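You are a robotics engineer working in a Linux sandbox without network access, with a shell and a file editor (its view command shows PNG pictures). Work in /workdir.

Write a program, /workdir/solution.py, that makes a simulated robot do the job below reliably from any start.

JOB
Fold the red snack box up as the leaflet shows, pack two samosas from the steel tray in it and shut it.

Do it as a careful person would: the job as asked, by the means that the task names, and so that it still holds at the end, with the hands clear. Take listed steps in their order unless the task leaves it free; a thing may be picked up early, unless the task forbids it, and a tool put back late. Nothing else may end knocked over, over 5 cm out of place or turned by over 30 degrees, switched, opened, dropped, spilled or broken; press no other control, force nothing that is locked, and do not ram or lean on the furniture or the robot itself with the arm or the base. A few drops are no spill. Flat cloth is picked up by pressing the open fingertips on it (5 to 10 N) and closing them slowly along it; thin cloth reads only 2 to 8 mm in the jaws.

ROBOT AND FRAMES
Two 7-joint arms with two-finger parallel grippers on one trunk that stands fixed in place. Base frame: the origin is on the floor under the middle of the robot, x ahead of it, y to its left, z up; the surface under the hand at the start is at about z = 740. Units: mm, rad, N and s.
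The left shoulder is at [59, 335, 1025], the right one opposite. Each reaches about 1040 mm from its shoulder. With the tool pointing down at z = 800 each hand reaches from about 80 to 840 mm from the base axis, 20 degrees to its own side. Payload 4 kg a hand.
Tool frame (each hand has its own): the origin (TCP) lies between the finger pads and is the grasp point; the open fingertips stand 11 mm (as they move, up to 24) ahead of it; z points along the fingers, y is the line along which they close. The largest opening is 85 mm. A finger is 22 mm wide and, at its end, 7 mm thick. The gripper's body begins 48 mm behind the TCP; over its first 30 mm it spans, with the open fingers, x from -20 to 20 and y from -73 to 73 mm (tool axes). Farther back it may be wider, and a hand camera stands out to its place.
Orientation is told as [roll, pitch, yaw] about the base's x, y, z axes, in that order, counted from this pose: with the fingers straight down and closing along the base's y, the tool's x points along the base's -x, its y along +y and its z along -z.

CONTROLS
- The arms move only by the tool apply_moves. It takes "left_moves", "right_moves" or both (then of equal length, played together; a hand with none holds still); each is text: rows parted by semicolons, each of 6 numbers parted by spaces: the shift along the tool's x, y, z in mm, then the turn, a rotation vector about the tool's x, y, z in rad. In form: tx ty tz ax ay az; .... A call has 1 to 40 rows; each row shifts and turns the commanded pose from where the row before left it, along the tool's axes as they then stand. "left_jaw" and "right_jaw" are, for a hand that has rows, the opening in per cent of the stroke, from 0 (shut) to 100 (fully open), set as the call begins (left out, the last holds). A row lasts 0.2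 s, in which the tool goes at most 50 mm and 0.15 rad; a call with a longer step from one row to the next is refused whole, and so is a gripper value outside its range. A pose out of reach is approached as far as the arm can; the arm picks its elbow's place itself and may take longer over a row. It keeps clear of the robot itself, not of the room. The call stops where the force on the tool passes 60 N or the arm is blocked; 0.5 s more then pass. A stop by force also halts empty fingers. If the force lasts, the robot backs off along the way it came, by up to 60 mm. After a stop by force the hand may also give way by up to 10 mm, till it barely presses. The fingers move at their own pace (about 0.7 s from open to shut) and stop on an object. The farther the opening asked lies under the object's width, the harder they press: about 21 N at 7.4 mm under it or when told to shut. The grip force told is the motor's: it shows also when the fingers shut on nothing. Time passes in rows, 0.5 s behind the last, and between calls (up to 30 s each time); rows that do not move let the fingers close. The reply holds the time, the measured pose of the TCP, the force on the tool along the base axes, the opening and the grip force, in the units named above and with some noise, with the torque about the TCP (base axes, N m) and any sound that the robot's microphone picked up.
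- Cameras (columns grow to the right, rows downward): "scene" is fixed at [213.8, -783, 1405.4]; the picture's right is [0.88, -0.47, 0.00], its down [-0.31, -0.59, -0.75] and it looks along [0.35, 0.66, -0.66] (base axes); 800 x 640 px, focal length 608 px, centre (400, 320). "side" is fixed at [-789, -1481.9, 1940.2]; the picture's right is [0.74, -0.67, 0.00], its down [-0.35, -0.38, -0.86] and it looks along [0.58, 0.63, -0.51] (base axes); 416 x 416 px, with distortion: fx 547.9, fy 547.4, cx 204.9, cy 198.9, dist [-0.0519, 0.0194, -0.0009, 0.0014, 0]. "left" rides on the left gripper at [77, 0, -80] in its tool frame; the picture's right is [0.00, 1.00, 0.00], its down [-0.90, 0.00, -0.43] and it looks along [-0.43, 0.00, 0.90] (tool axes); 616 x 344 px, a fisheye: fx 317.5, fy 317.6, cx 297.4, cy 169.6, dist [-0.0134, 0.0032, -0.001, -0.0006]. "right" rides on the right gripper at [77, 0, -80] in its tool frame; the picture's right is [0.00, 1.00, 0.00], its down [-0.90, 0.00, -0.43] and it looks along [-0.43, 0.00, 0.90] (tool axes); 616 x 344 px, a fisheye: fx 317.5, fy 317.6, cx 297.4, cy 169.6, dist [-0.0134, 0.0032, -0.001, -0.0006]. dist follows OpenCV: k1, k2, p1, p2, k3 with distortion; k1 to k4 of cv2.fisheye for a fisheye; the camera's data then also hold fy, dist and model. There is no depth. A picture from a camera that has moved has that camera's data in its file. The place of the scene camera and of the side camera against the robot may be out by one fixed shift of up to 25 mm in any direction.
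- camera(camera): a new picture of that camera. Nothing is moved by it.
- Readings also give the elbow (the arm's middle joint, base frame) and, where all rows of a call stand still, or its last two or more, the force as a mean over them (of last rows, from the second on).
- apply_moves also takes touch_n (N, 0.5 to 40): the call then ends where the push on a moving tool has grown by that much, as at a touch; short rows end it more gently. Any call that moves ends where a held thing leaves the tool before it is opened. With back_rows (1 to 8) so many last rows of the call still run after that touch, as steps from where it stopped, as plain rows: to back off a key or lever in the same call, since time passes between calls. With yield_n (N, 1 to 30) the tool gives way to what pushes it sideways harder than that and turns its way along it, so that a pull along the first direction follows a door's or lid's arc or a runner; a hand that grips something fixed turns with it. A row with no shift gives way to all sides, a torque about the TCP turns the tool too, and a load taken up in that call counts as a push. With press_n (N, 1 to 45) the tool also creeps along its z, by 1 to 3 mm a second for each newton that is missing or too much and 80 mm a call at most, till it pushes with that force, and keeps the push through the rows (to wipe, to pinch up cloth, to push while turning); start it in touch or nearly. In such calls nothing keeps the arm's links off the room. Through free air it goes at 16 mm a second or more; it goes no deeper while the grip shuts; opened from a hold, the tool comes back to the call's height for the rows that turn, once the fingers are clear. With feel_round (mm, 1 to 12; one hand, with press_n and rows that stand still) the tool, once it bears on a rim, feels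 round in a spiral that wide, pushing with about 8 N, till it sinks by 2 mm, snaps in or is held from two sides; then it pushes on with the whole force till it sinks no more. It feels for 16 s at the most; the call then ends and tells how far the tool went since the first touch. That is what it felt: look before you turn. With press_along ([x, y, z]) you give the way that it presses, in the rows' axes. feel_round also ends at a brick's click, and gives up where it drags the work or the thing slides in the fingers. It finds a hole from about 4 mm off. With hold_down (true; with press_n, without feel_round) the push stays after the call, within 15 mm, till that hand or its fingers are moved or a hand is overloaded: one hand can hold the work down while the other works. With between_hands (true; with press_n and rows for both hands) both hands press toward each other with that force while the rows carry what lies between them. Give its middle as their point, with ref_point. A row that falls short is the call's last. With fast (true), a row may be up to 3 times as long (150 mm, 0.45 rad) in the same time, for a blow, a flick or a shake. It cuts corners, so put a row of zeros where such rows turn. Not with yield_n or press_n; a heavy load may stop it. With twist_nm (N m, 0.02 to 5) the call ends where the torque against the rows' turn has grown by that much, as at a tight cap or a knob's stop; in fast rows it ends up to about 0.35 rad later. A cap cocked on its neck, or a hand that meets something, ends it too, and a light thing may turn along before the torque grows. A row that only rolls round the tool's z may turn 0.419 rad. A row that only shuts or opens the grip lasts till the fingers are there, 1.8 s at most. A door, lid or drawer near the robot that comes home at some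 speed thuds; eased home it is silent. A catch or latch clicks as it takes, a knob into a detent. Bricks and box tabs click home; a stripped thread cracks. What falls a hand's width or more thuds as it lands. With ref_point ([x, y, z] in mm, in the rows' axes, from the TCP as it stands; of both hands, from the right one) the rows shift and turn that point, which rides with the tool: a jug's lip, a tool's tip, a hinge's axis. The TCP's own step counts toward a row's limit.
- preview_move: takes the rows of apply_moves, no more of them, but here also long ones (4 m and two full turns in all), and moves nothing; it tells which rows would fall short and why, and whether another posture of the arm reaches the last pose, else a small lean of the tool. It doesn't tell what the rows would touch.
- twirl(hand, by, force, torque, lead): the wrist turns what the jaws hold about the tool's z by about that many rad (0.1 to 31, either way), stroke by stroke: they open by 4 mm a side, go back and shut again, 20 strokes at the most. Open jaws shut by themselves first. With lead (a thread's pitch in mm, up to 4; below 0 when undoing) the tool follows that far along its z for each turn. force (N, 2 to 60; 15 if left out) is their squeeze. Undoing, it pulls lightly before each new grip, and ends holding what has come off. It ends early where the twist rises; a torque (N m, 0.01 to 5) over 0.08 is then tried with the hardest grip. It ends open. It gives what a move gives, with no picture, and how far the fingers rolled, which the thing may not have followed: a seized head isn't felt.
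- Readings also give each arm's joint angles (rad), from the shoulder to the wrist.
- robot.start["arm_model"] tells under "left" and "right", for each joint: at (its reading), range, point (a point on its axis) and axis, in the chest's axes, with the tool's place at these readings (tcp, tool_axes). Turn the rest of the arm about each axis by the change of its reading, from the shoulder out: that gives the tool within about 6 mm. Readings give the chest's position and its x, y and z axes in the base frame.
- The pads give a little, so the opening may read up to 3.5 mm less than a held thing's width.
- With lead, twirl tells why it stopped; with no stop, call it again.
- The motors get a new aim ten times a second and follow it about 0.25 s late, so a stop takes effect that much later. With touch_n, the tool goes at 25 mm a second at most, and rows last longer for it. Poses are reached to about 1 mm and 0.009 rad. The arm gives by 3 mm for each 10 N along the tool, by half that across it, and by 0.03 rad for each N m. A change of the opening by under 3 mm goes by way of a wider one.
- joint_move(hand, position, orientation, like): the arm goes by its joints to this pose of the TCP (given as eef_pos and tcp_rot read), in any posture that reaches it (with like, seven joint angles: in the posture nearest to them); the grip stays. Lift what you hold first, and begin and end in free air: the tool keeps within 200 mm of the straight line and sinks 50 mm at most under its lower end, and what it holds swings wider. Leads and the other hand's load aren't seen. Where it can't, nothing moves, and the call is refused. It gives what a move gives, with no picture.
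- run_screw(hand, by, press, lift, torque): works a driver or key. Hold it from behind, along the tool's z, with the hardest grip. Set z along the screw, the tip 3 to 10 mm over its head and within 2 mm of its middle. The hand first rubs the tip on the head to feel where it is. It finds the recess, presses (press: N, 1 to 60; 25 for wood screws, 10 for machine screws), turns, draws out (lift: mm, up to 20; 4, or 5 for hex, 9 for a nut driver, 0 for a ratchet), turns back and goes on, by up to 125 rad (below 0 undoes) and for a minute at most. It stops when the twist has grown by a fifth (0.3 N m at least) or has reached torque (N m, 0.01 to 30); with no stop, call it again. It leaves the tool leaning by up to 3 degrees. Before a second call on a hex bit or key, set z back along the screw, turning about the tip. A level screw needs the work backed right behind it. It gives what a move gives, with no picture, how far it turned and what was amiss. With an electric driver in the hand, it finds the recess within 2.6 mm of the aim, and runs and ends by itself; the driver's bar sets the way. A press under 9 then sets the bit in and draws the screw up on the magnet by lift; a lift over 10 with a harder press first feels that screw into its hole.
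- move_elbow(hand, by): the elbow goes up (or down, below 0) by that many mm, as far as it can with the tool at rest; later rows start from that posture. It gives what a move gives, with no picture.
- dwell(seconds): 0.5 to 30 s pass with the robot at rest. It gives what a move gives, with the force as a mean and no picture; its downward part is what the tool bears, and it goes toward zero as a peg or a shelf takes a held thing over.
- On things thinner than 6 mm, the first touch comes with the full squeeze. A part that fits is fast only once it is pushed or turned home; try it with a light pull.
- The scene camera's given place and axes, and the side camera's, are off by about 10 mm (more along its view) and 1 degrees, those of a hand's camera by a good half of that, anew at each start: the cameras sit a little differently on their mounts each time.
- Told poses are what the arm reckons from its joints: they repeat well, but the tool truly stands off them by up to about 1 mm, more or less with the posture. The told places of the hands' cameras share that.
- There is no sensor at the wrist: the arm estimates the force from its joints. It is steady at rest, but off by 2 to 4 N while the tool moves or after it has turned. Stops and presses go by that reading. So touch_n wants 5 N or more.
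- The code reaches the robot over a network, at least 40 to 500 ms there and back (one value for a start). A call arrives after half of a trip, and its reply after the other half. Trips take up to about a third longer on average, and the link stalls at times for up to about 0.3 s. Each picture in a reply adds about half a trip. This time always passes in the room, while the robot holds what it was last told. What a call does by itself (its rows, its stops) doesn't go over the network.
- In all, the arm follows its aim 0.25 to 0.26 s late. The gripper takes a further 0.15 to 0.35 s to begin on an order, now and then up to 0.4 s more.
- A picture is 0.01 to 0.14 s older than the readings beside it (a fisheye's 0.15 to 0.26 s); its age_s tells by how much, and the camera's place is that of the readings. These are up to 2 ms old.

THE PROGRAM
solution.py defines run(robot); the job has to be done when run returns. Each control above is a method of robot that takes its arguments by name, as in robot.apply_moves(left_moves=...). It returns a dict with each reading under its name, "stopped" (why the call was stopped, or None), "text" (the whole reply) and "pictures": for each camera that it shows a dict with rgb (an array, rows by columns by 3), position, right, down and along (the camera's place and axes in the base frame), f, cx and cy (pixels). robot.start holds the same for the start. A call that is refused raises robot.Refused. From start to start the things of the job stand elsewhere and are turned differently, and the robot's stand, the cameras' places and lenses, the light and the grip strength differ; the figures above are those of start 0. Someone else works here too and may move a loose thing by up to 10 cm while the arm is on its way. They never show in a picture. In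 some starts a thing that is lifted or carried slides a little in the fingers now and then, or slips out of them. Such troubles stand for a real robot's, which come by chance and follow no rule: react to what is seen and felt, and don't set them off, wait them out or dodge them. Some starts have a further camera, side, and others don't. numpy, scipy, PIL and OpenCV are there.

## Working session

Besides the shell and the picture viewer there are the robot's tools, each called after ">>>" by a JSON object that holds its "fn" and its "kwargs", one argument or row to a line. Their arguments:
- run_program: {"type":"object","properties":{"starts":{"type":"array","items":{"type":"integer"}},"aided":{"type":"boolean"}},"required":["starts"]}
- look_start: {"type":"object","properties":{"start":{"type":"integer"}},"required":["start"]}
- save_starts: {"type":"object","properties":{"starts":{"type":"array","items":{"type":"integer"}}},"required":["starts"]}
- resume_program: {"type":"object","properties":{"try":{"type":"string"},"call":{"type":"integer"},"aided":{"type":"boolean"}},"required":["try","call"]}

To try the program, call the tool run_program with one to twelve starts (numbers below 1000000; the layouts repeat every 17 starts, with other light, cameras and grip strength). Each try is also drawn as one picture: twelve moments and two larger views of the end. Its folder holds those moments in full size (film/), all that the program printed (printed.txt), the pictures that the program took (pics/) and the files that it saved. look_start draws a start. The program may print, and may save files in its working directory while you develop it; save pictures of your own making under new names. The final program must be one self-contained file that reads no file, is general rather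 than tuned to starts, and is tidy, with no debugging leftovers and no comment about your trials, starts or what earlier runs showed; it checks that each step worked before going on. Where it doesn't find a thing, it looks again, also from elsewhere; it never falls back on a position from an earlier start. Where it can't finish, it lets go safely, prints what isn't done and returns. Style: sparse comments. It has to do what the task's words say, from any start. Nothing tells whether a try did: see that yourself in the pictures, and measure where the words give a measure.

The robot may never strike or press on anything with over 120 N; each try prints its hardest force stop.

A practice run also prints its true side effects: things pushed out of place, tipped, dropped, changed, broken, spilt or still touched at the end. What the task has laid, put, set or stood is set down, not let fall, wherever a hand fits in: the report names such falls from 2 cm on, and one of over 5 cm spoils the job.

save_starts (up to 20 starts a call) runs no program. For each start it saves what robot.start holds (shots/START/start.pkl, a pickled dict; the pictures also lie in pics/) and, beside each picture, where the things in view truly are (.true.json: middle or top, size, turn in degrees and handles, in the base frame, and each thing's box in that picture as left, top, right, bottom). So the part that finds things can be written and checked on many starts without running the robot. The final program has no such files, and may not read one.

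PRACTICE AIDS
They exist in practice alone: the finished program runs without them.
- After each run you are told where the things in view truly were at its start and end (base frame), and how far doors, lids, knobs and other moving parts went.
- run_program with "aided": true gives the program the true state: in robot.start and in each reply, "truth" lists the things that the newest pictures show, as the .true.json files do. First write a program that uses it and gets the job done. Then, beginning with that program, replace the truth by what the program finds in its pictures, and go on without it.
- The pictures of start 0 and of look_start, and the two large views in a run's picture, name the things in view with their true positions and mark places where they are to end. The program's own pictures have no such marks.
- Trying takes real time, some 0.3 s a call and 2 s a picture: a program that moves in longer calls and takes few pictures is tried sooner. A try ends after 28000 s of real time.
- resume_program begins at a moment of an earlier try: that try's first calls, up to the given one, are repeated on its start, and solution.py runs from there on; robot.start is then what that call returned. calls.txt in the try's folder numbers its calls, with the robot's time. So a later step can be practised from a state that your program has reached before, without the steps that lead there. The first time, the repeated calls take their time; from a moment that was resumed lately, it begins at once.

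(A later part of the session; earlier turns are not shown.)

```bash
cd /workdir; cat src/e_steps.py
```

```text
# ---------------------------------------------------------------- folding

LOCKED = {('side', 1): 89.5, ('side', -1): 89.5, ('ear', 1, 1): 89.5, ('ear', -1, 1): 89.5,
          'front': 89.5, 'top': 85, 'inner': 95}
# Stages of pinching the front strips, so far apart that the jaws never go by way of a wider opening.
FOLDS = (70, 88, 102, 114, 126, 137, 147, 156, 164, 171)


def fold_side(rig, extra, s):
    """Rubs the side's edge up with one pad of the open hand, then bends the side well past upright."""
    name, turn, tip = ('side', s), attitude(90, 3 * s), pad(-s, OPEN)

    def at(u, v, h):
        return rig.at((u * s, v, h), turn, tip)

    def edge(angle):
        return WALL * (unit(angle) - (1, 0))

    def face(angle):
        u, h = (SIDE_U, 1.5) + 39 * unit(angle) + 0.5 * unit(angle + 90)
        return at(u, -30, h)

    rig.hold(LEFT, (-30 * s, 45), 30, 40, (8 * s, 0))
    rig.travel(RIGHT, at(150, -70, 130), at(150, 5, 90), jaw=OPEN)
    rig.confirm()
    if rig.box[name] < 12:
        rig.move(RIGHT, at(150, 5, 8))
        rig.move(RIGHT, at(150, 5, -1.5), at(132.5 - extra, 5, -1.5), step=5)
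        rig.move(RIGHT, *[at(132.5 - extra + u, 5, h) for u, h in map(edge, range(4, 41, 4))])
        rig.move(RIGHT, at(150, 5, 25), step=10)
    else:
        rig.move(RIGHT, at(152, 5, 25))
    rig.move(RIGHT, at(152, -30, 3), step=10)
    over = 147 + extra
    rig.move(RIGHT, *[at(140.5 + u, -30, max(3, h - 11)) for u, h in map(edge, range(15, 76, 6))],
             *map(face, np.linspace(82, over, 9)))
    rig.wait(6)
    rig.move(RIGHT, *map(face, np.linspace(over - 12, 72, 6)))
    rig.shift(RIGHT, (0, -20, 70))
    rig.home(RIGHT)


def fold_ear(rig, extra, s, e):
    """Sweeps an ear inwards with the shut fingers."""
    hand, yaw, over = (LEFT, 250, 135 + extra) if e > 0 else (RIGHT, 100 - 10 * s, 155 + extra / 2)
    if e > 0:
        rig.hold(RIGHT, (0, -50), -30, 35)
    else:
        rig.hold(LEFT, (0, 55), 30, 30)

    def at(slant, angle, h=10, clear=0):
        turn = attitude(yaw, slant, 10 * e)
        along, out = np.r_[unit(90 + angle) * (s, e), 0], np.r_[unit(angle) * (s, e), 0]
        finger = np.abs(out @ turn[:, :2]) @ (11, 7)
        return rig.at(((SIDE_U + 1.5) * s, EAR_V * e, h) + 40 * along + (1.5 + finger + clear) * out, turn)

    slant = rig.easiest(hand, (0, -10, 10, -20), lambda k: [at(k, a, h, 24 * (a == 0))
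                                                            for a in (0, 60, over) for h in (10, 110)])
    rig.travel(hand, at(slant, 0, 110, 24), jaw=0)
    rig.confirm()
    sweep = [at(slant, a) for a in np.linspace(5, over, 16)]
    rig.move(hand, at(slant, 0, 10, 24), at(slant, 0, 10, 8), *sweep, step=20)
    rig.wait(5)
    rig.move(hand, *[at(slant, a) for a in np.linspace(over - 15, 60, 5)], at(slant, 60, 100), step=20)
    rig.home(hand)


def inner_point(front, top, inner, r):
    """v and h of the inner wall's red face, r from its crease."""
    return ((END_V, 1.5) + WALL * unit(front) + TOP * unit(front + top)
            + r * unit(front + top + inner) + 1.5 * unit(front + top + inner - 90))


def fold_front(rig, extra):
    """Rubs the front edge up, raises the front wall and rolls its two strips over the ears."""
    def at(point, lean, slant=0):
        return rig.at((0, *point), attitude(180, slant, lean), (0, 7, 24.2))

    rig.hold(RIGHT, (0, -50), -30, 35)
    rig.travel(LEFT, at((203, 100), -3), jaw=0)
    rig.confirm()
    slant = rig.easiest(LEFT, (0, -10, -20, -30), lambda k: [at((200, 12), 25, k), at((54, 50), 0, k)])
    rig.move(LEFT, at((203, 8), -3))
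    if inner_point(rig.box['front'], rig.box['top'], rig.box['inner'], 48)[1] < 14:
        rig.move(LEFT, at((203, -1.5), -3), at((187 - extra, -1.5), -3), step=5)
        rig.move(LEFT, *[at((v - extra, h), -3) for v, h in ((187, 8), (184, 18), (177, 31), (167, 44))], step=5)
        rig.wait(3)
    rig.move(LEFT, at((203, 30), 0), at((200, 12), 25, slant), at((185, 12), 25, slant), step=10)
    path = [inner_point(a, 21, 9, 48) - (16 - a / 10) * unit(65) for a in (10, 20, 30)]
    path += [inner_point(a, 22, 9, np.interp(a, (50, 90), (37, 42))) for a in range(45, 101, 11)]
    rig.move(LEFT, *[at(point, 25, slant) for point in path], step=5)
    # The top strip now wedges on the ears, so that the inner crease takes the rest of the fold.
    rig.move(LEFT, *[at(inner_point(91, 35, inner, 43), max(0, 30 - inner / 2), slant)
                     for inner in range(25, 91, 13)], step=2)
    rig.wait(5)
    rig.move(LEFT, *[at(point, 0, slant) for point in ((48, 60), (62, 92), (100, 115), (160, 125))], step=15)
    rig.home(LEFT)


def lock_front(rig, extra):
    """Pinches the inner wall against the front wall and presses the wall's top till the tabs click."""
    def at(point, opening, lean, side):
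        return rig.at((-48, *point), attitude(180, np.interp(lean, (0, 45), (min(slant, -10), slant)), lean),
                      pad(side, opening))

    def jaws(fold):
        """The outer pad's place, the opening and the lean that fold the strips by so much."""
        top = np.interp(fold, (70, 120, 170), (22, 25, 45))
        outer = np.array((93.5, np.interp(fold, (70, 110, 170), (31, 28, 18))))
        v, h = inner_point(89, top, fold - top, 36) - outer
        return outer, np.hypot(v, h), np.arctan2(h, -v) / DEG

    def pinch(folds, give=(0, 0)):
        for outer, opening, lean in map(jaws, folds):
            rig.move(LEFT, *[at(outer + give, opening, lean, -1)] * 2, jaw=opening, step=4)

    def shut(start):
        pinch([fold for fold in FOLDS if fold > start])
        rig.move(LEFT, *[at((EAR_V, 17), 0, 0, 0)] * 4, jaw=0)
        return rig.opening(LEFT) < 17.5

    def press(u, v, h):
        return rig.at((u, v, h), attitude(90, 22, -20))

    rig.hold(RIGHT, (0, -50), -30, 35)
    slant = rig.easiest(LEFT, (-10, 0, 10, 20, -20, -30), lambda k: [
        rig.at((-48, v, h), attitude(180, k, lean)) for v, h, lean in ((190, 110, 48), (90, 30, 0))])
    rest = np.clip(rig.box['top'] + rig.box['inner'], 50, 85)
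    fold = next(fold for fold in FOLDS if fold >= rest + 5)
    _, opening, lean = jaws(fold)
    rig.travel(LEFT, at((165, 125), opening, lean, 1), jaw=opening)
    rig.confirm()
    rig.move(LEFT, at(inner_point(35, 22, rest - 55, 36), opening, lean, 1))
    rig.move(LEFT, *[at(inner_point(front, 22, a - 22, 36), opening, lean, 1)
                     for front, a in zip((45, 60, 75, 89), np.linspace(rest, fold, 4))], step=8)
    if not shut(fold):
        # The top strip has taken too much of the fold: levering over the ears shifts it to the inner crease.
        pinch((137, 114))
        pinch((114, 126, 137, 147), (14, 0))
        rig.wait(4)
        pinch((126,), (7, 0))
        if not shut(114):
            raise Blocked('the inner wall jams')
    rig.let_go()
    rig.move(RIGHT, press(72, 0, 100), press(72, 50, 100), press(72, 85, 70))
    for height in (38, 38, 38, 42, 46, 35, 40):
        rig.move(RIGHT, press(72, 82, height - extra), step=2)
        rig.jaw(LEFT, 13.3, 5)
        if rig.clicks >= 2:
            break
        rig.jaw(LEFT, 0, 5)
    rig.move(RIGHT, press(72, 82, 31), step=2)
    rig.wait(4)
    rig.shift(RIGHT, (10, -20, 70))
    rig.home(RIGHT)
    rig.jaw(LEFT, 50, 3)
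    rig.home(LEFT)


def fold_back(rig, extra):
    """Tips the box to get a finger under the lid, swings the lid up and pushes the back wall upright."""
    def at(point, slant):
        return rig.at((0, *point), attitude(90, slant, -35), (-11, 0, 24.2))

    def under_lid(rise, r):
        return at((-END_V, -1.5) + WALL * unit(172) + r * unit(180 - rise), slant)

    def behind(angle, r):
        return at((-END_V, 1.5) + r * unit(180 - angle), slant)

    def tipped(angle, h=22):
        return rig.at((0, 93, 0) + rx(-angle) @ (0, EAR_V - 93, h), attitude(180, grip_slant, angle))

    rig.locked = LOCKED
    slant = rig.easiest(RIGHT, (0, 10, -10, 20, -20, -30), lambda k: [at((-375, 18), k), at((-90, 60), k)])
    grip_slant = rig.easiest(LEFT, (0, -10, -20), lambda k: [rig.at((0, EAR_V, 22), attitude(180, k, -9))])
    if rig.box['back'] + rig.box['lid'] < 12:
        rig.travel(LEFT, tipped(0, 90), jaw=40)
        rig.travel(RIGHT, at((-375, 90), slant), jaw=0)
        rig.confirm()
        rig.move(LEFT, tipped(0))
        rig.jaw(LEFT, 3.4)
        # Far to the right, the open lid would be out of reach: the box is drawn to where its front part lay.
        x, y, _ = rig.box.world((0, np.clip(-215 - rig.box['y'], 0, 100), 0))
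        rig.box = rig.box.changed({'x': x, 'y': y})
        rig.move(LEFT, *map(tipped, (0, 3, 6, 9 + extra / 2)), step=10)
        rig.move(RIGHT, at((-375, 18), slant), at((-334, 18), slant), step=20)
        rig.move(LEFT, *map(tipped, (6, 3, 0)))
        rig.jaw(LEFT, 34, 3)
        rig.home(LEFT)
        rig.look({'lid': 4})
        rig.hold(LEFT, (0, -12), 25, 35)
        rig.move(RIGHT, at((-334, 18), slant), step=5)
    else:
        rig.hold(LEFT, (0, -12), 25, 35)
        rig.travel(RIGHT, at((-410, 280), slant), at((-385, 18), slant), at((-334, 18), slant), jaw=0)
    rig.box = rig.box.changed({'back': 44, 'lid': 30})
    rig.move(RIGHT, *[under_lid(rise, 193) for rise in (15, 30, 45, 60, 75, 90, 103)])
    rig.move(RIGHT, *[at(point, slant) for point in ((-100, 110), (-122, 70), (-150, 40), (-180, 15))])
    rig.move(RIGHT, at((-140, 15), slant), behind(28, 34), behind(43, 37), behind(58, 40), behind(78, 41),
             behind(95 + extra, 41), step=10)
    rig.wait(5)
    rig.move(RIGHT, *[behind(angle, 43) for angle in (73, 58, 43, 33)], at((-260, 50), slant))
    rig.move(RIGHT, at((-300, 200), slant), rig.at((20, -280, 300), attitude(120, 0, -15)))
    rig.home(RIGHT)


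def on_lid(rig, point, turn, tip=CLOSED, slope=180, share=1):
    """A pose in the lid's frame: u across, f out of its grey face, s up from its crease.

    A lid steeper than slope is taken as drawn back by that share of the way to it.
    """
    back = share * max(rig.box['back'] + rig.box['lid'] - slope, 0)
    wall, lid = rig.box['back'] - back / 2, rig.box['lid'] - back / 2
    frame = rx(90 - wall - lid)
    crease = np.r_[0, (-END_V, 1.5) + WALL * unit(180 - wall)]
    return rig.at(crease + frame @ point, frame @ turn, tip)


def over_wing(rig, s):
    return on_lid(rig, (135 * s, 0, 240), attitude(180, 0, 90 - rig.box['back'] - rig.box['lid']))


def roll_wing(rig, extra, s):
    """Grips a wing from above and turns it inwards."""
    def grip(slant, angle, height=134):
        spin = rz(angle * s)
        return on_lid(rig, (WING_U * s, 0, height) + spin @ (31 * s, 0, 0), spin @ attitude(180, slant * s),
                      slope=80, share=np.clip((angle - 70) / 20, 0, 1))

    rig.hold(LEFT, (0, -55), 20, 42)
    slant = rig.easiest(RIGHT, (14, 11, 8), lambda k: [grip(k, 0), grip(k, 118)])
    rig.look()
    start = max(rig.box['wing', s], 0)
    rig.travel(RIGHT, over_wing(rig, s), grip(slant, start, 190), jaw=50)
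    rig.move(RIGHT, grip(slant, start))
    rig.jaw(RIGHT, 0)
    rig.move(RIGHT, *[grip(slant, a) for a in np.linspace(start, 118, 12)[1:]], turn=6)
    rig.wait(5)
    rig.move(RIGHT, *[grip(slant, a) for a in np.linspace(118, 70, 5)])
    rig.jaw(RIGHT, 32, 3)
    rig.move(RIGHT, grip(slant, 70, 200))
    rig.home(RIGHT)


def pinch_wing(rig, extra, s):
    """Takes wing and lid between the fingers and presses the wing flat, so that it stays bent."""
    def fork(u, opening, front, height=140):
        middle = front - opening / 2
        return on_lid(rig, (u * s, middle, height), attitude(180, 0, -0.6 * middle), (0, 0, 23.5))

    rig.hold(LEFT, (0, -55), 20, 42)
    rig.travel(RIGHT, over_wing(rig, s), fork(135, 42, 30, 190), jaw=42)
    rig.move(RIGHT, fork(135, 42, 30))
    rig.move(RIGHT, fork(78 - extra, 42, 30), step=6)
    rig.move(RIGHT, *[fork(78 - extra, *jaws) for jaws in ((42, 30), (30, 24), (20, 17), (7.5, 6.5))], jaw=7.5)
    rig.wait(5)
    rig.move(RIGHT, *[fork(80, 42, 30)] * 3, jaw=42)
    rig.move(RIGHT, fork(135, 42, 30), fork(135, 42, 30, 190), step=15)
    rig.home(RIGHT)


def roll_flap(rig, extra):
    """Grips the flap and bends it forward while drawing the lid back, out of the other arm's way."""
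    def grip(share, angle, height=9):
        spin = rx(-angle)
        return on_lid(rig, (20, 0, LID) + spin @ (0, 0, height), spin @ attitude(180, -10), slope=41, share=share)

    rig.hold(LEFT, (0, 5), 25, 25)
    rig.look()
    start, over = max(rig.box['flap'], 0), 95 + extra
    rig.travel(RIGHT, grip(0, start, 90), jaw=50)
    rig.move(RIGHT, grip(0, start))
    rig.jaw(RIGHT, 0)
    rig.move(RIGHT, *[grip(k, start + k * (over - start)) for k in np.linspace(0, 1, 10)[1:]], turn=6)
    rig.wait(4)
    rig.move(RIGHT, *[grip(*pair) for pair in ((1, 80), (1, 68), (1, 56), (0.7, 56), (0.4, 56), (0.2, 56))])
    rig.jaw(RIGHT, 42, 3)
    rig.move(RIGHT, grip(0.2, 56, 90))
    rig.home(RIGHT)
    rig.home(LEFT)


def lid_point(back, lid, s, clear=0, flap=0, d=0):
    """v and h of the red face, s along the lid and d along its flap."""
    slope = 180 - back - lid
    return ((-END_V, 1.5) + WALL * unit(180 - back) + s * unit(slope) + d * unit(slope - flap)
            + (1.5 + clear) * unit(slope - flap + 90))


def shut_lid(rig, extra):
    """The right hand lowers the lid; the left tucks the flap in behind the front wall and presses the lid home."""
    def behind(point, slant):
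        return rig.at((0, *point), attitude(90, slant, -35), (-11, 0, 24.2))

    def ahead(point, lean, tip):
        return rig.at((0, *point), attitude(180, left_slant, lean), tip)

    def on_flap(lid, flap, d, clear=0, inward=0):
        return ahead(lid_point(86, lid, LID, clear, flap, d) - (inward, 0), 32, pad(-1, 33))

    left_slant = rig.easiest(LEFT, (0, -10, -20), lambda k: [
        rig.at((0, v, 30), attitude(180, k, lean)) for v, lean in ((120, 45), (65, 8))])
    slant = rig.easiest(RIGHT, (0, 10, 20, -10), lambda k: [behind((-95, 40), k), behind((-220, 130), k)])
    rig.travel(LEFT, ahead((120, 100), 45, (0, 7, 24.2)), jaw=0)
    rig.confirm()
    rig.move(LEFT, *[ahead(point, 45, (0, 7, 24.2)) for point in ((110, 30), (93.5, 30))], step=20)
    back, lid = rig.box['back'], rig.box['lid']
    start, clear = lid_point(back, lid, 100, 35), lid_point(back, lid, LID)[0] - 70
    rig.travel(RIGHT, *[behind(point, slant) for point in ((clear, 290), (clear, start[1]), start)], jaw=0)
    rig.move(RIGHT, *[behind(lid_point(*angles, 100), slant) for angles in (
        (back, lid), (55, 32), (70, 36), (85, 40), (91, 47), (91, 57))], step=8)
    rig.shift(LEFT, (0, 40, 10))
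    rig.travel(LEFT, ahead((160, 170), 32, pad(-1, 33)), jaw=33)
    rig.look({'back': 85, 'lid': 64})
    rig.move(LEFT, on_flap(64, 53, 24, 25), on_flap(64, 53, 24), on_flap(67, 54, 24), step=15)
    rig.move(RIGHT, *[behind(point, slant) for point in ((-30, 130), (-125, 90), (-115, 40), (-95, 40))], step=20)
    rig.move(LEFT, *[on_flap(*angles, 0, 2) for angles in (
        (67, 75, 24), (69, 95, 23), (74, 102, 22), (79, 100, 22), (84, 96, 22))], step=3)
    v, h = rig.tip(LEFT, pad(1, 33))[1:] - (0, 1)
    rig.move(LEFT, *[ahead((v, h), 32 - 6 * k, pad(1, 33 + 7 * k)) for k in range(1, 5)], jaw=61)
    rig.move(LEFT, ahead((v + 1, 49 - extra), 8, pad(1, 61)), step=2)
    rig.wait(6)
    rig.shift(LEFT, (0, 0, 15), step=3)
    rig.shift(RIGHT, (0, -60, 60))
    rig.box = rig.box.changed({'back': 0})
    rig.home(LEFT)
    rig.home(RIGHT)
```

```bash
cd /workdir; cat src/f_job.py
```

```text
# ---------------------------------------------------------------- the whole job

SURVEY = {RIGHT: (((0, -130), 250, 100), ((50, -80), 250, 180), ((0, -40), 250, 260), ((0, -100), 130, 180)),
          LEFT: (((0, 0), 250, 100), ((50, 40), 250, 180), ((0, 60), 250, 250), ((0, 100), 130, 180))}
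FLAT = np.r_[40, 40, 10, np.full(len(STATE) - 3, 0.05)]
LONG_FIT = (20, 20, 12, 8, 5, 4, 4, 4)
MIDDLE = -80
PADS = (0, 0, 14)


def find_blank(views):
    middle = Box(np.r_[450, -150, np.zeros(len(STATE) - 2)])
    return search_box(views, middle, np.array((252, 300)), range(-66, 67, 6))


def survey(rig):
    """Finds the flat blank and calibrates the cameras on it. Returns the hands' views."""
    views = [View(camera, rig.robot.start['pictures'][camera], rig.reading) for camera in rig.mounts]
    for hand in HANDS:
        rig.straighten(hand, parked(hand))
    for _ in range(3):
        rig.wait(0.5)
        rig.box = find_blank(views + [rig.view('scene')])[0]
        views = []
        for hand, spots in SURVEY.items():
            for point, height, yaw in spots:
                rig.travel(hand, rig.viewpoint(hand, point, height, yaw - rig.box['turn']), jaw=OPEN)
                rig.wait(0.5)
                views.append(rig.view(hand))
            rig.park(hand)
        fit = max((Fit(views, box, FLAT, rig.mounts, True, LONG_FIT) for box in find_blank(views)), key=Fit.score)
        if min(Fit([view], fit.box, FLAT / 100, fit.mounts, spans=(4,)).support() for view in views) > 0.6:
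            break
        views = views[-3:]
    else:
        raise Failed('the flat box was not found')
    rig.box, rig.mounts = fit.box, fit.mounts
    return [view.mount(rig.mounts[view.camera]) for view in views]


def free_table(box, views):
    """A function that tells, for places of the blank, how far it stays from all but bare table."""
    cell = 4
    area = table_grid(box.origin[:2], (480, 640), cell)
    free = np.uint8(box.cast(box.origin + (0, 0, 1e5), area.reshape(-1, 3))[1].reshape(area.shape[:2]) >= 0)
    free = cv2.dilate(free, np.ones((5, 5), np.uint8))
    for view in views:
        wood = np.uint8((view.sample(bare_wood(view), area - (0, 0, CARD)) > 0.5) & ~view.hidden(area))
        free |= cv2.morphologyEx(wood, cv2.MORPH_OPEN, np.ones((3, 3), np.uint8))
    free = cv2.morphologyEx(free, cv2.MORPH_CLOSE, np.ones((2, 2), np.uint8))
    edge = np.argmax(free.mean(0) > 0.25)
    free[:, max(edge - 4, 0):edge + 2] = 1  # the table's near edge needs less room than things do
    space = cell * cv2.distanceTransform(np.pad(free, 1), cv2.DIST_L2, 5)[1:-1, 1:-1]
    rim = np.vstack([panel.marks[::4, :2] for panel in PANELS.values()])

    def clearance(places):
        c, s = unit(places[:, 2:])
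        x = places[:, :1] + c * rim[:, 0] - s * rim[:, 1] - area[0, 0, 0]
        y = places[:, 1:2] + s * rim[:, 0] + c * rim[:, 1] - area[0, 0, 1]
        return space[np.clip(y / cell + 0.5, 0, space.shape[0] - 1).astype(int),
                     np.clip(x / cell + 0.5, 0, space.shape[1] - 1).astype(int)].min(1)

    return clearance


def pushed(box, pushes):
    """Places of the blank after pushes, each a shift across its length and a turn about its middle."""
    shift, turn = pushes.T
    middle = box.world((0, MIDDLE, 0))[:2, None] + shift * unit(box['turn'] + turn / 2)
    return np.r_[middle - MIDDLE * unit(box['turn'] + turn + 90), [box['turn'] + turn]].T


def best_push(box, clearance):
    """The push over free table that lays the blank best for both arms; zero if it lies well."""
    pushes = np.stack(np.meshgrid(np.arange(-220, 221, 4), np.arange(-44, 45, 2)), -1).reshape(-1, 2)
    places, effort = pushed(box, pushes), np.abs(pushes) @ (1, 4)
    x, _, turn = places.T
    cost = (((x - 435 + 1.8 * turn) / 22) ** 2 + ((turn + 6) / 9) ** 2
            + (np.maximum(40 - clearance(places), 0) / 9) ** 2 + 1.5 * (effort > 0) + effort / 400)
    least = min(12, clearance(box.values[None, :3])[0] - 4)
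    return next(push for push in pushes[np.argsort(cost)]
                if clearance(pushed(box, np.linspace((0, 0), push, 12))).min() >= least)


def push_blank(rig, push):
    """Each hand sets its shut fingers on the table beside the blank and pushes at the edge."""
    edges = {LEFT: (SIDE_U + WALL, 50), RIGHT: (WING_U + 41, -240)}
    sides = {hand: 1 if push[0] < push[1] * DEG * (v - MIDDLE) else -1 for hand, (_, v) in edges.items()}
    rows = int(max(np.abs(push) @ (1, 3) / 8, 6))
    boxes = [Box(np.r_[p, rig.box.values[3:]]) for p in pushed(rig.box, np.linspace((0, 0), push, rows))]

    def at(hand, slant, box, h=0, clear=0):
        s, (u, v) = sides[hand], edges[hand]
        R = box.axes @ attitude(90, -s * slant) @ DOWN
        first, point = (b.world(((u + clear) * s, v, h)) for b in (boxes[0], box))
        # The near edge may lie flush with the table's: there the fingers sink only after the first bit.
        sink = np.interp(np.linalg.norm(point - first) + 20 * (s > 0), (8, 18), (-1, 1 + slant / 10))
        return point - (0, 0, sink) - R @ (0, 7 * s, 24.2), R

    slants = {hand: rig.easiest(hand, (8, 15, 25, 35), lambda k: [at(hand, k, boxes[i]) for i in (0, -1)])
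              for hand in HANDS}
    for hand in HANDS:
        rig.travel(hand, at(hand, slants[hand], boxes[0], 130, -40), jaw=0)
    if rig.look() > 4:
        return
    for hand, slant in slants.items():
        rig.move(hand, *[at(hand, slant, boxes[0], h, 5) for h in (60, 10, 0)])
    rig.play({hand: [at(hand, slant, box) for box in boxes] + [
        at(hand, slant, boxes[-1], *up) for up in ((0, 0), (2, 3), (14, 4), (50, 0), (90, -10))]
        for hand, slant in slants.items()})
    rig.box = boxes[-1]
    for hand in HANDS:
        rig.home(hand)
    rig.look()


def make_room(rig, views):
    clearance = free_table(rig.box, views)
    for _ in range(4):
        push = best_push(rig.box, clearance)
        if not push.any():
            break
        try:
            push_blank(rig, push)
        except Blocked:
            retreat(rig)
            rig.inspect({}, ())
    for hand in HANDS:
        rig.home(hand)


def samosas_seen(rig, centre, half=400, cell=2.5):
    rig.wait(0.5)
    return find_samosas(rig.view(LEFT), centre, half, cell)


def corners(rig, samosa):
    middle, angle = samosa
    return rig.box.local([np.r_[middle + (2 * SAMOSA - 2) * unit(angle + k), TABLE] for k in (0, 120, 240)])[:, :2]


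def packed(rig, samosa):
    """It lies in the box, clear of where the wings and the flap come down."""
    u, v = corners(rig, samosa).T
    return np.abs(u).max() < 82 and v.min() > -86 and v.max() < 72


def in_box(rig, samosa):
    return np.abs(corners(rig, samosa).mean(0)).max() < 95


def look_in_box(rig):
    rig.travel(LEFT, rig.viewpoint(LEFT, (-30, 30), 170), jaw=OPEN)
    rig.look()
    return [s for s in samosas_seen(rig, rig.box.origin[:2], 130, 1.5) if in_box(rig, s)]


def find_loose_samosa(rig):
    for point in ((0, 300), (-120, 420), (120, 420), (-150, 100), (150, 100)):
        rig.travel(LEFT, rig.viewpoint(LEFT, point, 230), jaw=OPEN)
        for samosa in samosas_seen(rig, rig.box.world((*point, 0))[:2]):
            if not in_box(rig, samosa):
                return samosa
    raise Failed('no further samosa was found')


def samosa_grip(rig, samosa, others, height):
    """A pose with one pad at a tip and the other at the side opposite, the fingers clear of other things."""
    def cost(angle):
        fingers = np.array([samosa[0] + r * unit(angle) for r in (52, -35)])
        clear = [np.linalg.norm(fingers - middle, axis=1).min() - 45 for middle, _ in others]
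        u, v = np.abs(rig.box.local(np.c_[fingers, (0, 0)])[:, :2]).T
        clear += list(np.abs(np.maximum(u - SIDE_U, v - EAR_V)) - 25)
        return abs(angle % 180 - 90) / 30 - min(min(clear), 18)

    def pose(tilt, h):
        R = rz(angle % 180 + 90) @ ry(tilt) @ DOWN
        return np.r_[samosa[0] + (SAMOSA / 2 - 1) * unit(angle), TABLE + h] - R @ PADS, R

    angle = min(samosa[1] + np.array((0, 120, 240)), key=cost)
    return pose(rig.easiest(LEFT, (0, 10, -10, 20, -20), lambda k: [pose(k, 12), pose(k, 106)]), height)


def pick_samosa(rig, samosa):
    """Looks from close by till two sightings agree, and grips the samosa. True if it is held."""
    others = []
    for _ in range(4):
        rig.travel(LEFT, samosa_grip(rig, samosa, others, 106), jaw=76)
        before, seen = samosa[0], samosas_seen(rig, samosa[0], 180, 1)
        if not seen:
            return False
        samosa, *others = sorted(seen, key=lambda s: np.linalg.norm(s[0] - before))
        if np.linalg.norm(samosa[0] - before) < 6:
            rig.travel(LEFT, samosa_grip(rig, samosa, others, 56))
            if rig.move(LEFT, samosa_grip(rig, samosa, others, 12), step=5, touch_n=8):
                return False
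            rig.jaw(LEFT, 50, 6)
            rig.shift(LEFT, (0, 0, 30), step=10)
            return rig.opening(LEFT) > 51
    return False


def place_samosa(rig, place):
    """Carries the samosa low over the table, over the front wall, and sets it down."""
    slant = rig.easiest(LEFT, (0, -10, -20), lambda k: [rig.at((*place, 12), attitude(180, k), PADS)])

    def over(*point):
        return rig.at(point, attitude(180, slant), PADS)

    with suppress(Unseen):
        rig.look()
    u, v, _ = rig.tip(LEFT, PADS)
    way = [over(u, 190, 44), over(u, 150, 76)] if v > 190 else [rig.shifted(LEFT, (0, 0, 34))]
    try:
        rig.move(LEFT, *way, over(*place, 76), step=25)
        if rig.opening(LEFT) > 51 and not rig.move(LEFT, over(*place, 31), step=5, touch_n=12):
            rig.move(LEFT, over(*place, 11), step=3, touch_n=8)
    except Blocked:
        rig.shift(LEFT, (0, 0, 11 - rig.tip(LEFT, PADS)[2]), step=3, touch_n=8)
    rig.jaw(LEFT, 68)


def pack_samosas(rig, extra):
    for _ in range(6):
        inside = look_in_box(rig)
        good = [corners(rig, s).mean(0) for s in inside if packed(rig, s)]
        rig.packed = len(good)
        if rig.packed >= 2:
            break
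        samosa = next((s for s in inside if not packed(rig, s)), None) or find_loose_samosa(rig)
        if pick_samosa(rig, samosa):
            places = [(38, -6), (-38, -6)]
            place_samosa(rig, max(places, key=lambda p: min([np.linalg.norm(g - p) for g in good], default=0)))
        rig.shift(LEFT, (0, 0, 80), step=20)
    rig.home(LEFT)


def bent(name, angle):
    return lambda rig: rig.box[name] > angle


def front_rolled(rig):
    return rig.box['front'] > 30 and rig.box['top'] + rig.box['inner'] > 45


def front_locked(rig):
    """Seen folded down, and both tabs were heard or it has been pressed home twice."""
    return rig.box['top'] + rig.box['inner'] > 155 and (rig.clicks >= 2 or rig.tries > 1)


def lid_shut(rig):
    return rig.box['back'] > 80 and rig.box['back'] + rig.box['lid'] > 175


# Expected are the angles that the step should leave, others what else may come of it.
Step = namedtuple('Step', 'name act done expected others')


def crease(name, act, panel, least, expected, others):
    return Step(name, act, bent(panel, least), {panel: expected}, [{panel: angle} for angle in others])


def plan():
    sides, ends = {1: 'far', -1: 'near'}, {1: 'front', -1: 'back'}
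    fronts = [dict(front=f, top=t, inner=i) for f in (0, 30, 50, 70) for t, i in ((0, 0), (20, 5), (27, 38), (35, 70))]
    for s in (-1, 1):
        yield crease(f'raise the {sides[s]} side', partial(fold_side, s=s), ('side', s), 72, 82, (0, 20, 40, 60, 105))
    for e, least, expected in ((-1, 82, 90), (1, 70, 80)):
        for s in (1, -1):
            yield crease(f'turn the {sides[s]} {ends[e]} ear in', partial(fold_ear, s=s, e=e), ('ear', s, e),
                         least, expected, (0, 20, 40, 60, 110))
    yield Step('roll the front wall', fold_front, front_rolled, dict(front=50, top=27, inner=38), fronts)
    yield Step('lock the front wall', lock_front, front_locked, LOCKED, fronts[8:])
    yield Step('raise the back wall', fold_back, bent('back', 33), dict(back=45, lid=30),
               [dict(back=b, lid=k) for b in (0, 20, 35, 55) for k in (0, 20, 35, 50, 70)])
    for s in (1, -1):
        yield crease(f'bend the {sides[s]} wing', partial(roll_wing, s=s), ('wing', s), 52, 68, (0, 20, 45, 90))
    for s in (-1, 1):
        yield crease(f'crease the {sides[s]} wing', partial(pinch_wing, s=s), ('wing', s), 82, 96, (68, 82, 115))
    yield Step('bend the flap', roll_flap, bent('flap', 40), dict(back=37, lid=33, flap=53),
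               [dict(flap=angle) for angle in (0, 25, 75)])
    yield Step('pack two samosas', pack_samosas, lambda rig: rig.packed >= 2, {}, [])
    yield Step('shut the lid', shut_lid, lid_shut, dict(back=88, lid=92, flap=87),
               [dict(back=b, lid=k, flap=55) for b in (50, 70, 85) for k in (40, 60, 80)])


def retreat(rig):
    """Lets go of everything and takes the hands clear, first the one that moved last."""
    hands = sorted(HANDS, key=lambda hand: hand != rig.mover)
    for hand in hands:
        if hand != rig.holder:
            rig.sync(hand)
            with suppress(Blocked):
                if rig.opening(hand) > 1.5:
                    rig.jaw(hand, rig.opening(hand) + 45)
                rig.move(hand, (rig.aim[hand][0] - 60 * rig.aim[hand][1][:, 2], rig.aim[hand][1]), step=10)
    for hand in hands:
        rig.home(hand)


def perform(rig, step):
    """Tries the step, each time a little harder, till the pictures show it done."""
    rig.tries = 0
    for _ in range(7):
        if step.done(rig) or rig.tries == 4:
            break
        try:
            step.act(rig, min(3 * rig.tries, 6))
        except Moved:
            retreat(rig)
            rig.inspect({}, ())
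            continue
        except Blocked:
            retreat(rig)
        rig.tries += 1
        rig.inspect(step.expected, step.others)
    if not step.done(rig):
        raise Failed('could not ' + step.name)


def run(robot):
    rig = Rig(robot)
    steps = list(plan())
    try:
        make_room(rig, survey(rig))
        while steps:
            perform(rig, steps[0])
            steps.pop(0)
        print('The box is folded, holds two samosas and is shut.')
    except (Failed, Blocked, robot.Refused) as trouble:
        if rig.box is not None:
            with suppress(Blocked, robot.Refused):
                retreat(rig)
        print('Stopped: %s. Not done: %s.' % (trouble, ', '.join(step.name for step in steps)))
```

```bash
cd /workdir; cat src/a_head.py src/d_rig.py
```

```text
"""Fold the snack box as its leaflet shows, pack two samosas and shut the lid.

Box frame: origin in the middle of the base, u across the box (away from the robot),
v towards the front wall, h up from the table. Lengths in mm, angles in degrees.
"""
from collections import namedtuple
from contextlib import suppress
from functools import partial

import cv2
import numpy as np
from scipy.spatial.transform import Rotation

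LEFT, RIGHT = 'left', 'right'
HANDS = (LEFT, RIGHT)
TABLE = 740.0
DEG = np.pi / 180
DOWN = np.diag([-1.0, 1.0, -1.0])


class Failed(Exception):
    """A step could not be done."""


def rot(axis, angle):
    x, y, z = axis
    k = np.array([[0, -z, y], [z, 0, -x], [-y, x, 0]])
    return np.eye(3) + np.sin(angle * DEG) * k + (1 - np.cos(angle * DEG)) * k @ k


def rx(angle):
    return rot((1, 0, 0), angle)


def ry(angle):
    return rot((0, 1, 0), angle)


def rz(angle):
    return rot((0, 0, 1), angle)


def unit(angle):
    return np.array([np.cos(angle * DEG), np.sin(angle * DEG)])


def normed(v):
    return v / (np.linalg.norm(v, axis=-1, keepdims=True) + 1e-12)


def dot(a, b):
    return (a * b).sum(-1)


# ---------------------------------------------------------------- moving

CLOSED = (0, 0, 24.2)
OPEN = 85.0
NEAREST, FARTHEST, WRIST_BEND = 268, 700, 108
YAW_GAP = {LEFT: -30, RIGHT: 20}
PARK = {LEFT: (460, 230, 1040), RIGHT: (380, -480, 1050)}


class Blocked(Exception):
    """A move ended early."""


class OutOfReach(Blocked):
    """The arm fell short of a row."""


class Unseen(Blocked):
    """The pictures do not show the box."""


class Slipped(Blocked):
    """Something left the fingers."""


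class Moved(Exception):
    """The box is no longer where it was."""


def attitude(yaw, slant=0, lean=0):
    """Hand turned by yaw, its wrist tipped by slant towards +u and by lean towards +v."""
    return rx(-lean) @ ry(slant) @ rz(yaw)


def parked(hand):
    return np.array(PARK[hand], float), rz(180) @ DOWN


def pad(side, opening):
    """The end of one finger's pad, in the tool frame."""
    return 0, side * opening / 2, tip_length(opening)


def room(hand, pose):
    """How far the wrist stays inside the arm's reach, and short of the end of its bend."""
    distance = np.linalg.norm(pose[0] - WRIST * pose[1][:, 2] - SHOULDER[hand])
    return min(FARTHEST - distance, distance - NEAREST, 3 * (WRIST_BEND - abs(posture(hand, pose)[5])))


def posture(hand, pose, swivel=15):
    """Joint angles for a pose, with the elbow up and the wrist unflipped."""
    s = -1 if hand == LEFT else 1
    w = pose[0] - WRIST * pose[1][:, 2] - SHOULDER[hand]
    n, w = np.clip(np.linalg.norm(w), UPPER_ARM - FOREARM + 1, UPPER_ARM + FOREARM - 1), normed(w)
    lift = np.arccos((UPPER_ARM ** 2 + n * n - FOREARM ** 2) / (2 * UPPER_ARM * n))
    bend = np.arccos((n * n - UPPER_ARM ** 2 - FOREARM ** 2) / (2 * UPPER_ARM * FOREARM)) / DEG
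    y = rot(w, swivel * s) @ normed(np.cross((0, 0, 1), w))
    z = np.cos(lift) * w + np.sin(lift) * np.cross(w, y)
    upper = np.c_[np.cross(y, z), y, z]
    shoulder, wrist = (Rotation.from_matrix(m).as_euler('ZYZ', degrees=True)
                       for m in (upper, (upper @ ry(bend)).T @ pose[1] @ rz(180)))
    if abs(wrist[0]) > 90:
        wrist = wrist * (1, -1, 1) + (180, 0, 180)
    return (np.r_[shoulder, bend, wrist] * (s, 1, -s, 1, -s, 1, -s) + 180) % 360 - 180


def tilt_and_yaw(hand, R):
    """The yaw is counted so that turning never crosses the gap of the last joint."""
    axis = np.cross((0, 0, 1), -R[:, 2])
    tilt = normed(axis) * np.arctan2(np.linalg.norm(axis), -R[2, 2])
    rest = Rotation.from_rotvec(-tilt).as_matrix() @ R @ DOWN
    return np.r_[tilt / DEG, (np.arctan2(rest[1, 0], rest[0, 0]) / DEG - YAW_GAP[hand]) % 360 + YAW_GAP[hand]]


def between(hand, a, b, step, turn):
    """Poses from a to b in rows of at most step mm and turn degrees."""
    q0, q1 = tilt_and_yaw(hand, a[1]), tilt_and_yaw(hand, b[1])
    if abs(q1[3] - q0[3]) > 320:
        q1[3] -= 360 * np.sign(q1[3] - q0[3])
    angle = np.linalg.norm(q1[:3] - q0[:3]) + abs(q1[3] - q0[3])
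    n = max(1, int(np.ceil(max(np.linalg.norm(b[0] - a[0]) / step, angle / turn))))
    return [(p, Rotation.from_rotvec(q[:3] * DEG).as_matrix() @ rz(q[3]) @ DOWN)
            for p, q in zip(np.linspace(a[0], b[0], n + 1), np.linspace(q0, q1, n + 1))][1:]


def as_rows(poses):
    return '; '.join('%.3f %.3f %.3f %.5f %.5f %.5f' % (
        *(b[0] - a[0]) @ a[1], *Rotation.from_matrix(a[1].T @ b[1]).as_rotvec()) for a, b in zip(poses, poses[1:]))


class Rig:
    """The two hands, their cameras and what is known of the box."""

    def __init__(self, robot):
        self.robot, self.reading = robot, robot.start
        self.aim = {hand: self.measured(hand) for hand in HANDS}
        self.mounts = {camera: np.zeros(6) for camera in HANDS + ('scene',)}
        self.box = self.holder = self.held = self.mover = None
        self.clicks = self.packed = self.tries = 0
        self.locked = {}

    def measured(self, hand):
        return tool_pose(self.reading, hand)

    def opening(self, hand):
        return self.reading[hand + '_opening']

    def force(self, hand):
        return np.array(self.reading[hand + '_contact_force']) @ self.box.axes

    def tip(self, hand, tip=CLOSED):
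        p, R = self.measured(hand)
        return self.box.local(p + R @ tip)

    def at(self, point, turn, tip=CLOSED):
        """The pose that puts the tool's point tip at a point of the box frame."""
        R = self.box.axes @ turn @ DOWN
        return self.box.world(point) - R @ tip, R

    def shifted(self, hand, shift):
        return self.aim[hand][0] + self.box.axes @ shift, self.aim[hand][1]

    def easiest(self, hand, options, poses):
        """The first option whose poses are well within reach, else the one nearest to that."""
        rooms = [min(0, *(room(hand, pose) for pose in poses(option))) for option in options]
        return options[int(np.argmax(rooms))]

    def note(self, reply):
        self.reading = reply
        self.clicks += reply['text'].count('click')

    def sync(self, hand):
        self.aim[hand] = self.measured(hand)

    def wait(self, seconds):
        self.note(self.robot.dwell(seconds=seconds))

    def play(self, paths, **options):
        """Runs the rows of one or both hands; True if a touch ended them."""
        for k in range(0, len(next(iter(paths.values()))), 40):
            chunk = {hand: path[k:k + 40] for hand, path in paths.items()}
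            rows = {hand + '_moves': as_rows([self.aim[hand]] + path) for hand, path in chunk.items()}
            self.note(self.robot.apply_moves(**rows, **options))
            text, stopped = self.reading['text'], self.reading['stopped']
            short = 'out of reach' in text
            for hand, path in chunk.items():
                self.aim[hand] = self.measured(hand) if stopped or short or 'press_n' in options else path[-1]
            if 'left the tool' in text:
                raise Slipped('something left the fingers')
            if short:
                raise OutOfReach('a place is out of reach')
            if stopped and not {'touch_n', 'press_n'} & set(options):
                raise Blocked(stopped)
            if stopped:
                return True
        return False

    def move(self, hand, *poses, step=40, turn=8, jaw=None, **options):
        if jaw is not None:
            options[hand + '_jaw'] = float(np.clip(100 * jaw / OPEN, 0, 100))
        self.mover, path = hand, [self.aim[hand]]
        for pose in poses:
            path += between(hand, path[-1], pose, step, turn)
        try:
            return self.play({hand: path[1:]}, **options)
        except Slipped:
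            nearest = np.argmin([np.linalg.norm(p - self.aim[hand][0]) for p, _ in path])
            return self.move(hand, *path[min(nearest + 1, len(path) - 1):], step=step, turn=turn, **options)

    def shift(self, hand, shift, **options):
        return self.move(hand, self.shifted(hand, shift), **options)

    def jaw(self, hand, opening, rows=4, **options):
        self.move(hand, *[self.aim[hand]] * rows, jaw=opening, **options)

    def travel(self, hand, *poses, **options):
        """A move through free air; afterwards the aim is where the hand really is."""
        try:
            self.move(hand, *poses, poses[-1], poses[-1], **options)
        except OutOfReach:
            self.move(hand, *poses[-1:] * 3, **options)
        self.sync(hand)

    def straighten(self, hand, pose=None):
        """Takes the arm by its joints into its plain posture, if it has strayed from that."""
        target = pose or self.aim[hand]
        plain = posture(hand, target)
        if pose or np.abs(np.array(self.reading[hand + '_joint angles']) / DEG - plain).max() > 50:
            angles = Rotation.from_matrix(target[1] @ DOWN).as_euler('xyz')
            with suppress(self.robot.Refused):
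                self.note(self.robot.joint_move(hand=hand, position=target[0].tolist(),
                                                orientation=angles.tolist(), like=(plain * DEG).tolist()))
            self.sync(hand)

    def park(self, hand):
        with suppress(Blocked):
            self.travel(hand, parked(hand))

    def viewpoint(self, hand, point, height, yaw=180, lean=0):
        def pose(option):
            return self.at((*point, 0), attitude(yaw, option[0], lean + option[1]), (0, 0, height))
        return pose(self.easiest(hand, [(0, 0), (-10, 0), (-10, 8), (-20, 10), (-25, 20)], lambda o: [pose(o)]))

    def lookout(self, hand, endwise=False):
        """A pose at the hand's own end of the box, with the camera looking across the box or along it."""
        u, v, yaw = {LEFT: ((50, 160, 180), (-40, 130, 250)), RIGHT: ((50, -170, 180), (-40, -190, 100))}[hand][endwise]
        return self.viewpoint(hand, (u, v), 340 if hand == RIGHT and self.box['back'] > 15 else 220, yaw)

    def home(self, hand):
        if hand == self.holder:
            self.let_go()
        pose = self.lookout(hand)
        top, now = (self.box.local(p[0])[2] for p in (pose, self.aim[hand]))
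        try:
            self.travel(hand, self.shifted(hand, (0, 0, np.clip(top - now, 0, top - 110))), pose)
            self.straighten(hand)
        except OutOfReach:
            self.straighten(hand, pose)

    def hold(self, hand, point, lean, force, preload=(0, 0)):
        """Presses the base on the table with shut fingers, pushing sideways by preload newtons."""
        if self.holder == hand and self.held == (point, lean, force, preload):
            return
        if self.holder:
            self.let_go() if self.holder == hand else self.home(self.holder)
        slant = self.easiest(hand, (0, -10, 10, -20, -30), lambda s: [self.at((*point, 0), attitude(180, s, lean))])
        turn = attitude(180, slant, lean)
        self.travel(hand, self.at((*point, 100), turn), self.at((*point, 65), turn), jaw=0)
        if (self.move(hand, self.at((*point, 16), turn), step=5, touch_n=12)
                or not self.shift(hand, (0, 0, -22), step=3, touch_n=5) or self.tip(hand)[2] > 14):
            raise Blocked('no base under the hand')
        self.holder, self.held = hand, (point, lean, force, preload)
        inward = normed((SHOULDER[hand] - self.aim[hand][0]) * (1, 1, 0)) @ self.box.axes
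        down = self.aim[hand][1].T @ (0, 0, -1)
        for share in (1, 0.8, 0.6):
            self.strain = share * (inward * force / 6 + np.r_[preload, 0] / 1.3)
            if not self.move(hand, *[self.aim[hand]] * 4, *[self.shifted(hand, self.strain)] * 5,
                             press_n=share * force, hold_down=True, press_along=down.tolist()):
                break

    def let_go(self):
        hand, self.holder = self.holder, None
        self.travel(hand, *[self.shifted(hand, (0, 0, up) - self.strain) for up in (0, 10, 20, 30, 90)])

    def view(self, camera):
        picture = self.robot.camera(camera=camera)['pictures'][camera]
        return View(camera, picture, self.reading).mount(self.mounts[camera])

    def look(self, expected=None, others=(), views=()):
        """Measures the box anew and returns how far it has moved.

        Expected angles are for creases just bent; others are what else may have come of that.
        """
        expected = expected or {}
        self.wait(0.5)
        views = [*views, *map(self.view, HANDS)]
        guess = self.box.changed({**expected, **self.locked})
        spread = [10, 10, 4] + [0.05 if k in self.locked else 12 if k in expected else 4 if abs(guess[k]) > 3 else 1
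                                for k in STATE[3:]]

        def match(box):
            return sum(view.match(box) for view in views)

        def worth(fit):
            surprise = max(abs(fit.box[k] - angle) for k, angle in expected.items())
            return match(fit.box) + 2 * fit.score() - min(surprise, 25)

        fit = Fit(views, guess, spread, self.mounts)
        if others:
            place = dict(zip(STATE[:3], fit.box.values))
            rivals = [self.box] + [guess.changed(other) for other in others]
            rivals = [max(box, box.changed(place), key=match) for box in rivals]
            rivals = sorted(rivals, key=match)[-3:]
            fit = max([fit] + [Fit(views, box, spread, self.mounts) for box in rivals], key=worth)
        if fit.support() < 0.6:
            places = search_box(views, fit.box, np.array((132, 132)), guess['turn'] + np.arange(-30, 31, 5))
            fit = max([fit] + [Fit(views, box, spread, self.mounts) for box in places], key=Fit.score)
        if fit.support() < 0.45:
            raise Unseen('the box is not to be seen')
        moved = np.linalg.norm(fit.box.origin - self.box.origin)
        self.box = fit.box
        return moved

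    def look_twice(self, expected, others):
        """Like look, but each free hand looks from two places."""
        self.wait(0.5)
        free = [hand for hand in HANDS if hand != self.holder]
        views = [self.view(hand) for hand in free]
        for hand in free:
            self.travel(hand, self.lookout(hand, endwise=True))
        self.look(expected, others, views)

    def inspect(self, expected, others):
        """Looks at the box; if it is not there, all cameras search the table for it."""
        try:
            self.look_twice(expected, others)
        except Unseen:
            for hand in HANDS:
                self.home(hand)
                self.park(hand)
            self.wait(0.5)
            self.box = search_box([self.view(camera) for camera in self.mounts], self.box.changed(self.locked),
                                  np.array((252, 300)), range(-72, 73, 6))[0]
            for hand in HANDS:
                self.home(hand)
            self.look_twice(expected, others)

    def confirm(self):
        """Looks again just before the work, which is begun anew if the box lies elsewhere."""
        if self.look() > 12:
            raise Moved()
```

```bash
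cd /workdir; ls runs | tail -15; cat dev/st.sh; dev/st.sh 073_start125109 6 170 | head -120
```

```text
071_start2055
071_start2056
071_start2065
073_start125109
073_start151372
073_start165945
073_start223655
073_start313978
073_start388897
073_start492253
073_start498419
073_start584513
073_start663101
073_start73073
073_start854505
#!/bin/bash
# st.sh RUN STEP [grep]
awk "/STEP $2 /,/STEP $(($2+1)) /" $(ls -d /workdir/runs/$1* | head -1)/log.txt | sed 's/box\[[^]]*\]//; s/the commanded pose.*//; s/approached as far as the arm can//; s/stopped in row//; s/ E[fb][fn]=[0-9]*//g; s/ Sn=[0-9]*//; s/^  #//' | grep -vE ' (home|inspect|look_twice|look|hold|let_go|straighten):' | cut -c1-${3:-120}
STEP 6 call 161 roll the front wall t=351
162 fold_front:821 l[ -0. 210. 100.] F[-1. -0. -1.] o0   
LOOK #165  err[-0.  -1.   0.2] Sf=79(90)(96) sup 0.86/198
166 fold_front:824 l[  1. 211.   9.] F[-1.  1. -0.] o0   
167 fold_front:826 l[  1. 201.  -0.] F[-2.  8.  2.] o0   
168 fold_front:827 l[  1. 180.  45.] F[-0.  9.  3.] o0 I=15 F=8 T=30  
169 fold_front:828 l[  1. 179.  45.] F[-0.  7.  2.] o0 F=7 T=32  
170 fold_front:829 l[  1. 197.  10.] F[-2.  9.  0.] o0 I=0 F=-0 T=13  
171 fold_front:832 l[ 1. 59. 86.] F[-1.  0.  0.] o0 I=-1  
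172 fold_front:834 l[ 1. 58. 34.] F[ 1. -0. -0.] o0   
173 fold_front:836 l[ 1. 58. 34.] F[ 1. -0.  0.] o0   
174 fold_front:837 l[  0. 167. 127.] F[ 1. -1.  1.] o0   
LOOK #181 * err[-0.2 -1.   0.3] Sf=79(90)(96) F=3(-0) T=9(12) I=-4(-1) sup 0.86/355
RETRY 6
182 fold_front:821 l[  0. 210. 101.] F[-0. -1. -1.] o0   
LOOK #185  err[ 0.2 -1.   0.1] Sf=79(90)(96) F=3(-0) T=9(12) I=-4(-1) sup 0.86/196
186 fold_front:824 l[  0. 211.   8.] F[ 0.  0. -1.] o0   
187 fold_front:826 l[  2. 208.  -0.] F[-2. 21.  7.] o0   
188 fold_front:827 l[  1. 175.  44.] F[1. 5. 3.] o0 I=13 F=6 T=51  
189 fold_front:828 l[  1. 175.  45.] F[1. 5. 3.] o0 T=52  
190 fold_front:829 l[  0. 193.   9.] F[ 1.  3. -1.] o0 I=2 F=1 T=28  
191 fold_front:832 l[-0. 60. 85.] F[ 0.  1. -2.] o0 I=-0 T=26  
192 fold_front:834 l[ 0. 58. 32.] F[ 1. -0.  0.] o0   
193 fold_front:836 l[ 0. 58. 32.] F[ 1. -0.  0.] o0   
194 fold_front:837 l[ -0. 167. 125.] F[ 1.  1. -0.] o0   
LOOK #201 * err[-0.4 -1.7  0.4] Sf=79(78)(90)(96) T=17(26) sup 0.83/336
RETRY 6
202 fold_front:821 l[ -1. 210. 101.] F[-0. -0. -0.] o0   
LOOK #205  err[-0.  -1.8  0.2] Sf=79(90)(96) T=17(26) sup 0.82/185
206 fold_front:824 l[  0. 210.   8.] F[1. 0. 0.] o0   
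207 fold_front:829 l[  0. 198.  10.] F[-2. 10.  2.] o0 I=0  
208 fold_front:832 l[-0. 59. 85.] F[-1.  2. -1.] o0 I=-1 T=25  
209 fold_front:834 l[ 0. 58. 32.] F[-1.  2. -1.] o0   
210 fold_front:836 l[ 0. 58. 32.] F[-1.  2. -1.] o0   
211 fold_front:837 l[  1. 166. 125.] F[-1.  1. -0.] o0   
LOOK #218 * err[-0.4 -1.8  0.4] Sf=79(78)(90)(96) F=4(0) T=16(25) sup 0.82/332
RETRY 6
219 fold_front:821 l[  0. 210. 100.] F[-0.  0.  0.] o0   
LOOK #222  err[-0.2 -1.7  0.2] Sf=79(90)(96) F=4(0) T=16(25) sup 0.81/183
223 fold_front:824 l[  0. 210.   8.] F[0. 0. 0.] o0   
224 fold_front:829 l[ -0. 198.  10.] F[-2. 10.  3.] o0 I=0 T=26  
225 fold_front:832 l[-0. 59. 85.] F[-1.  3. -0.] o0 Sf=77 I=8 F=86 T=46  
226 fold_front:834 l[ 0. 56. 35.] F[ 0. -1.  4.] o0 Sf=87 I=53 T=72  
227 fold_front:836 l[ 0. 57. 34.] F[-1. -0.  3.] o0 T=74  
228 fold_front:837 l[ -0. 166. 126.] F[-0.  1. -0.] o0 Sf=81 I=29 F=50 T=41  
LOOK #235 * err[ 0.  -0.8  0.3] Sf=82(81)(96) F=50 T=35(41) I=35(29) sup 0.81/253
STEP 7 call 235 lock the front wall t=545
```

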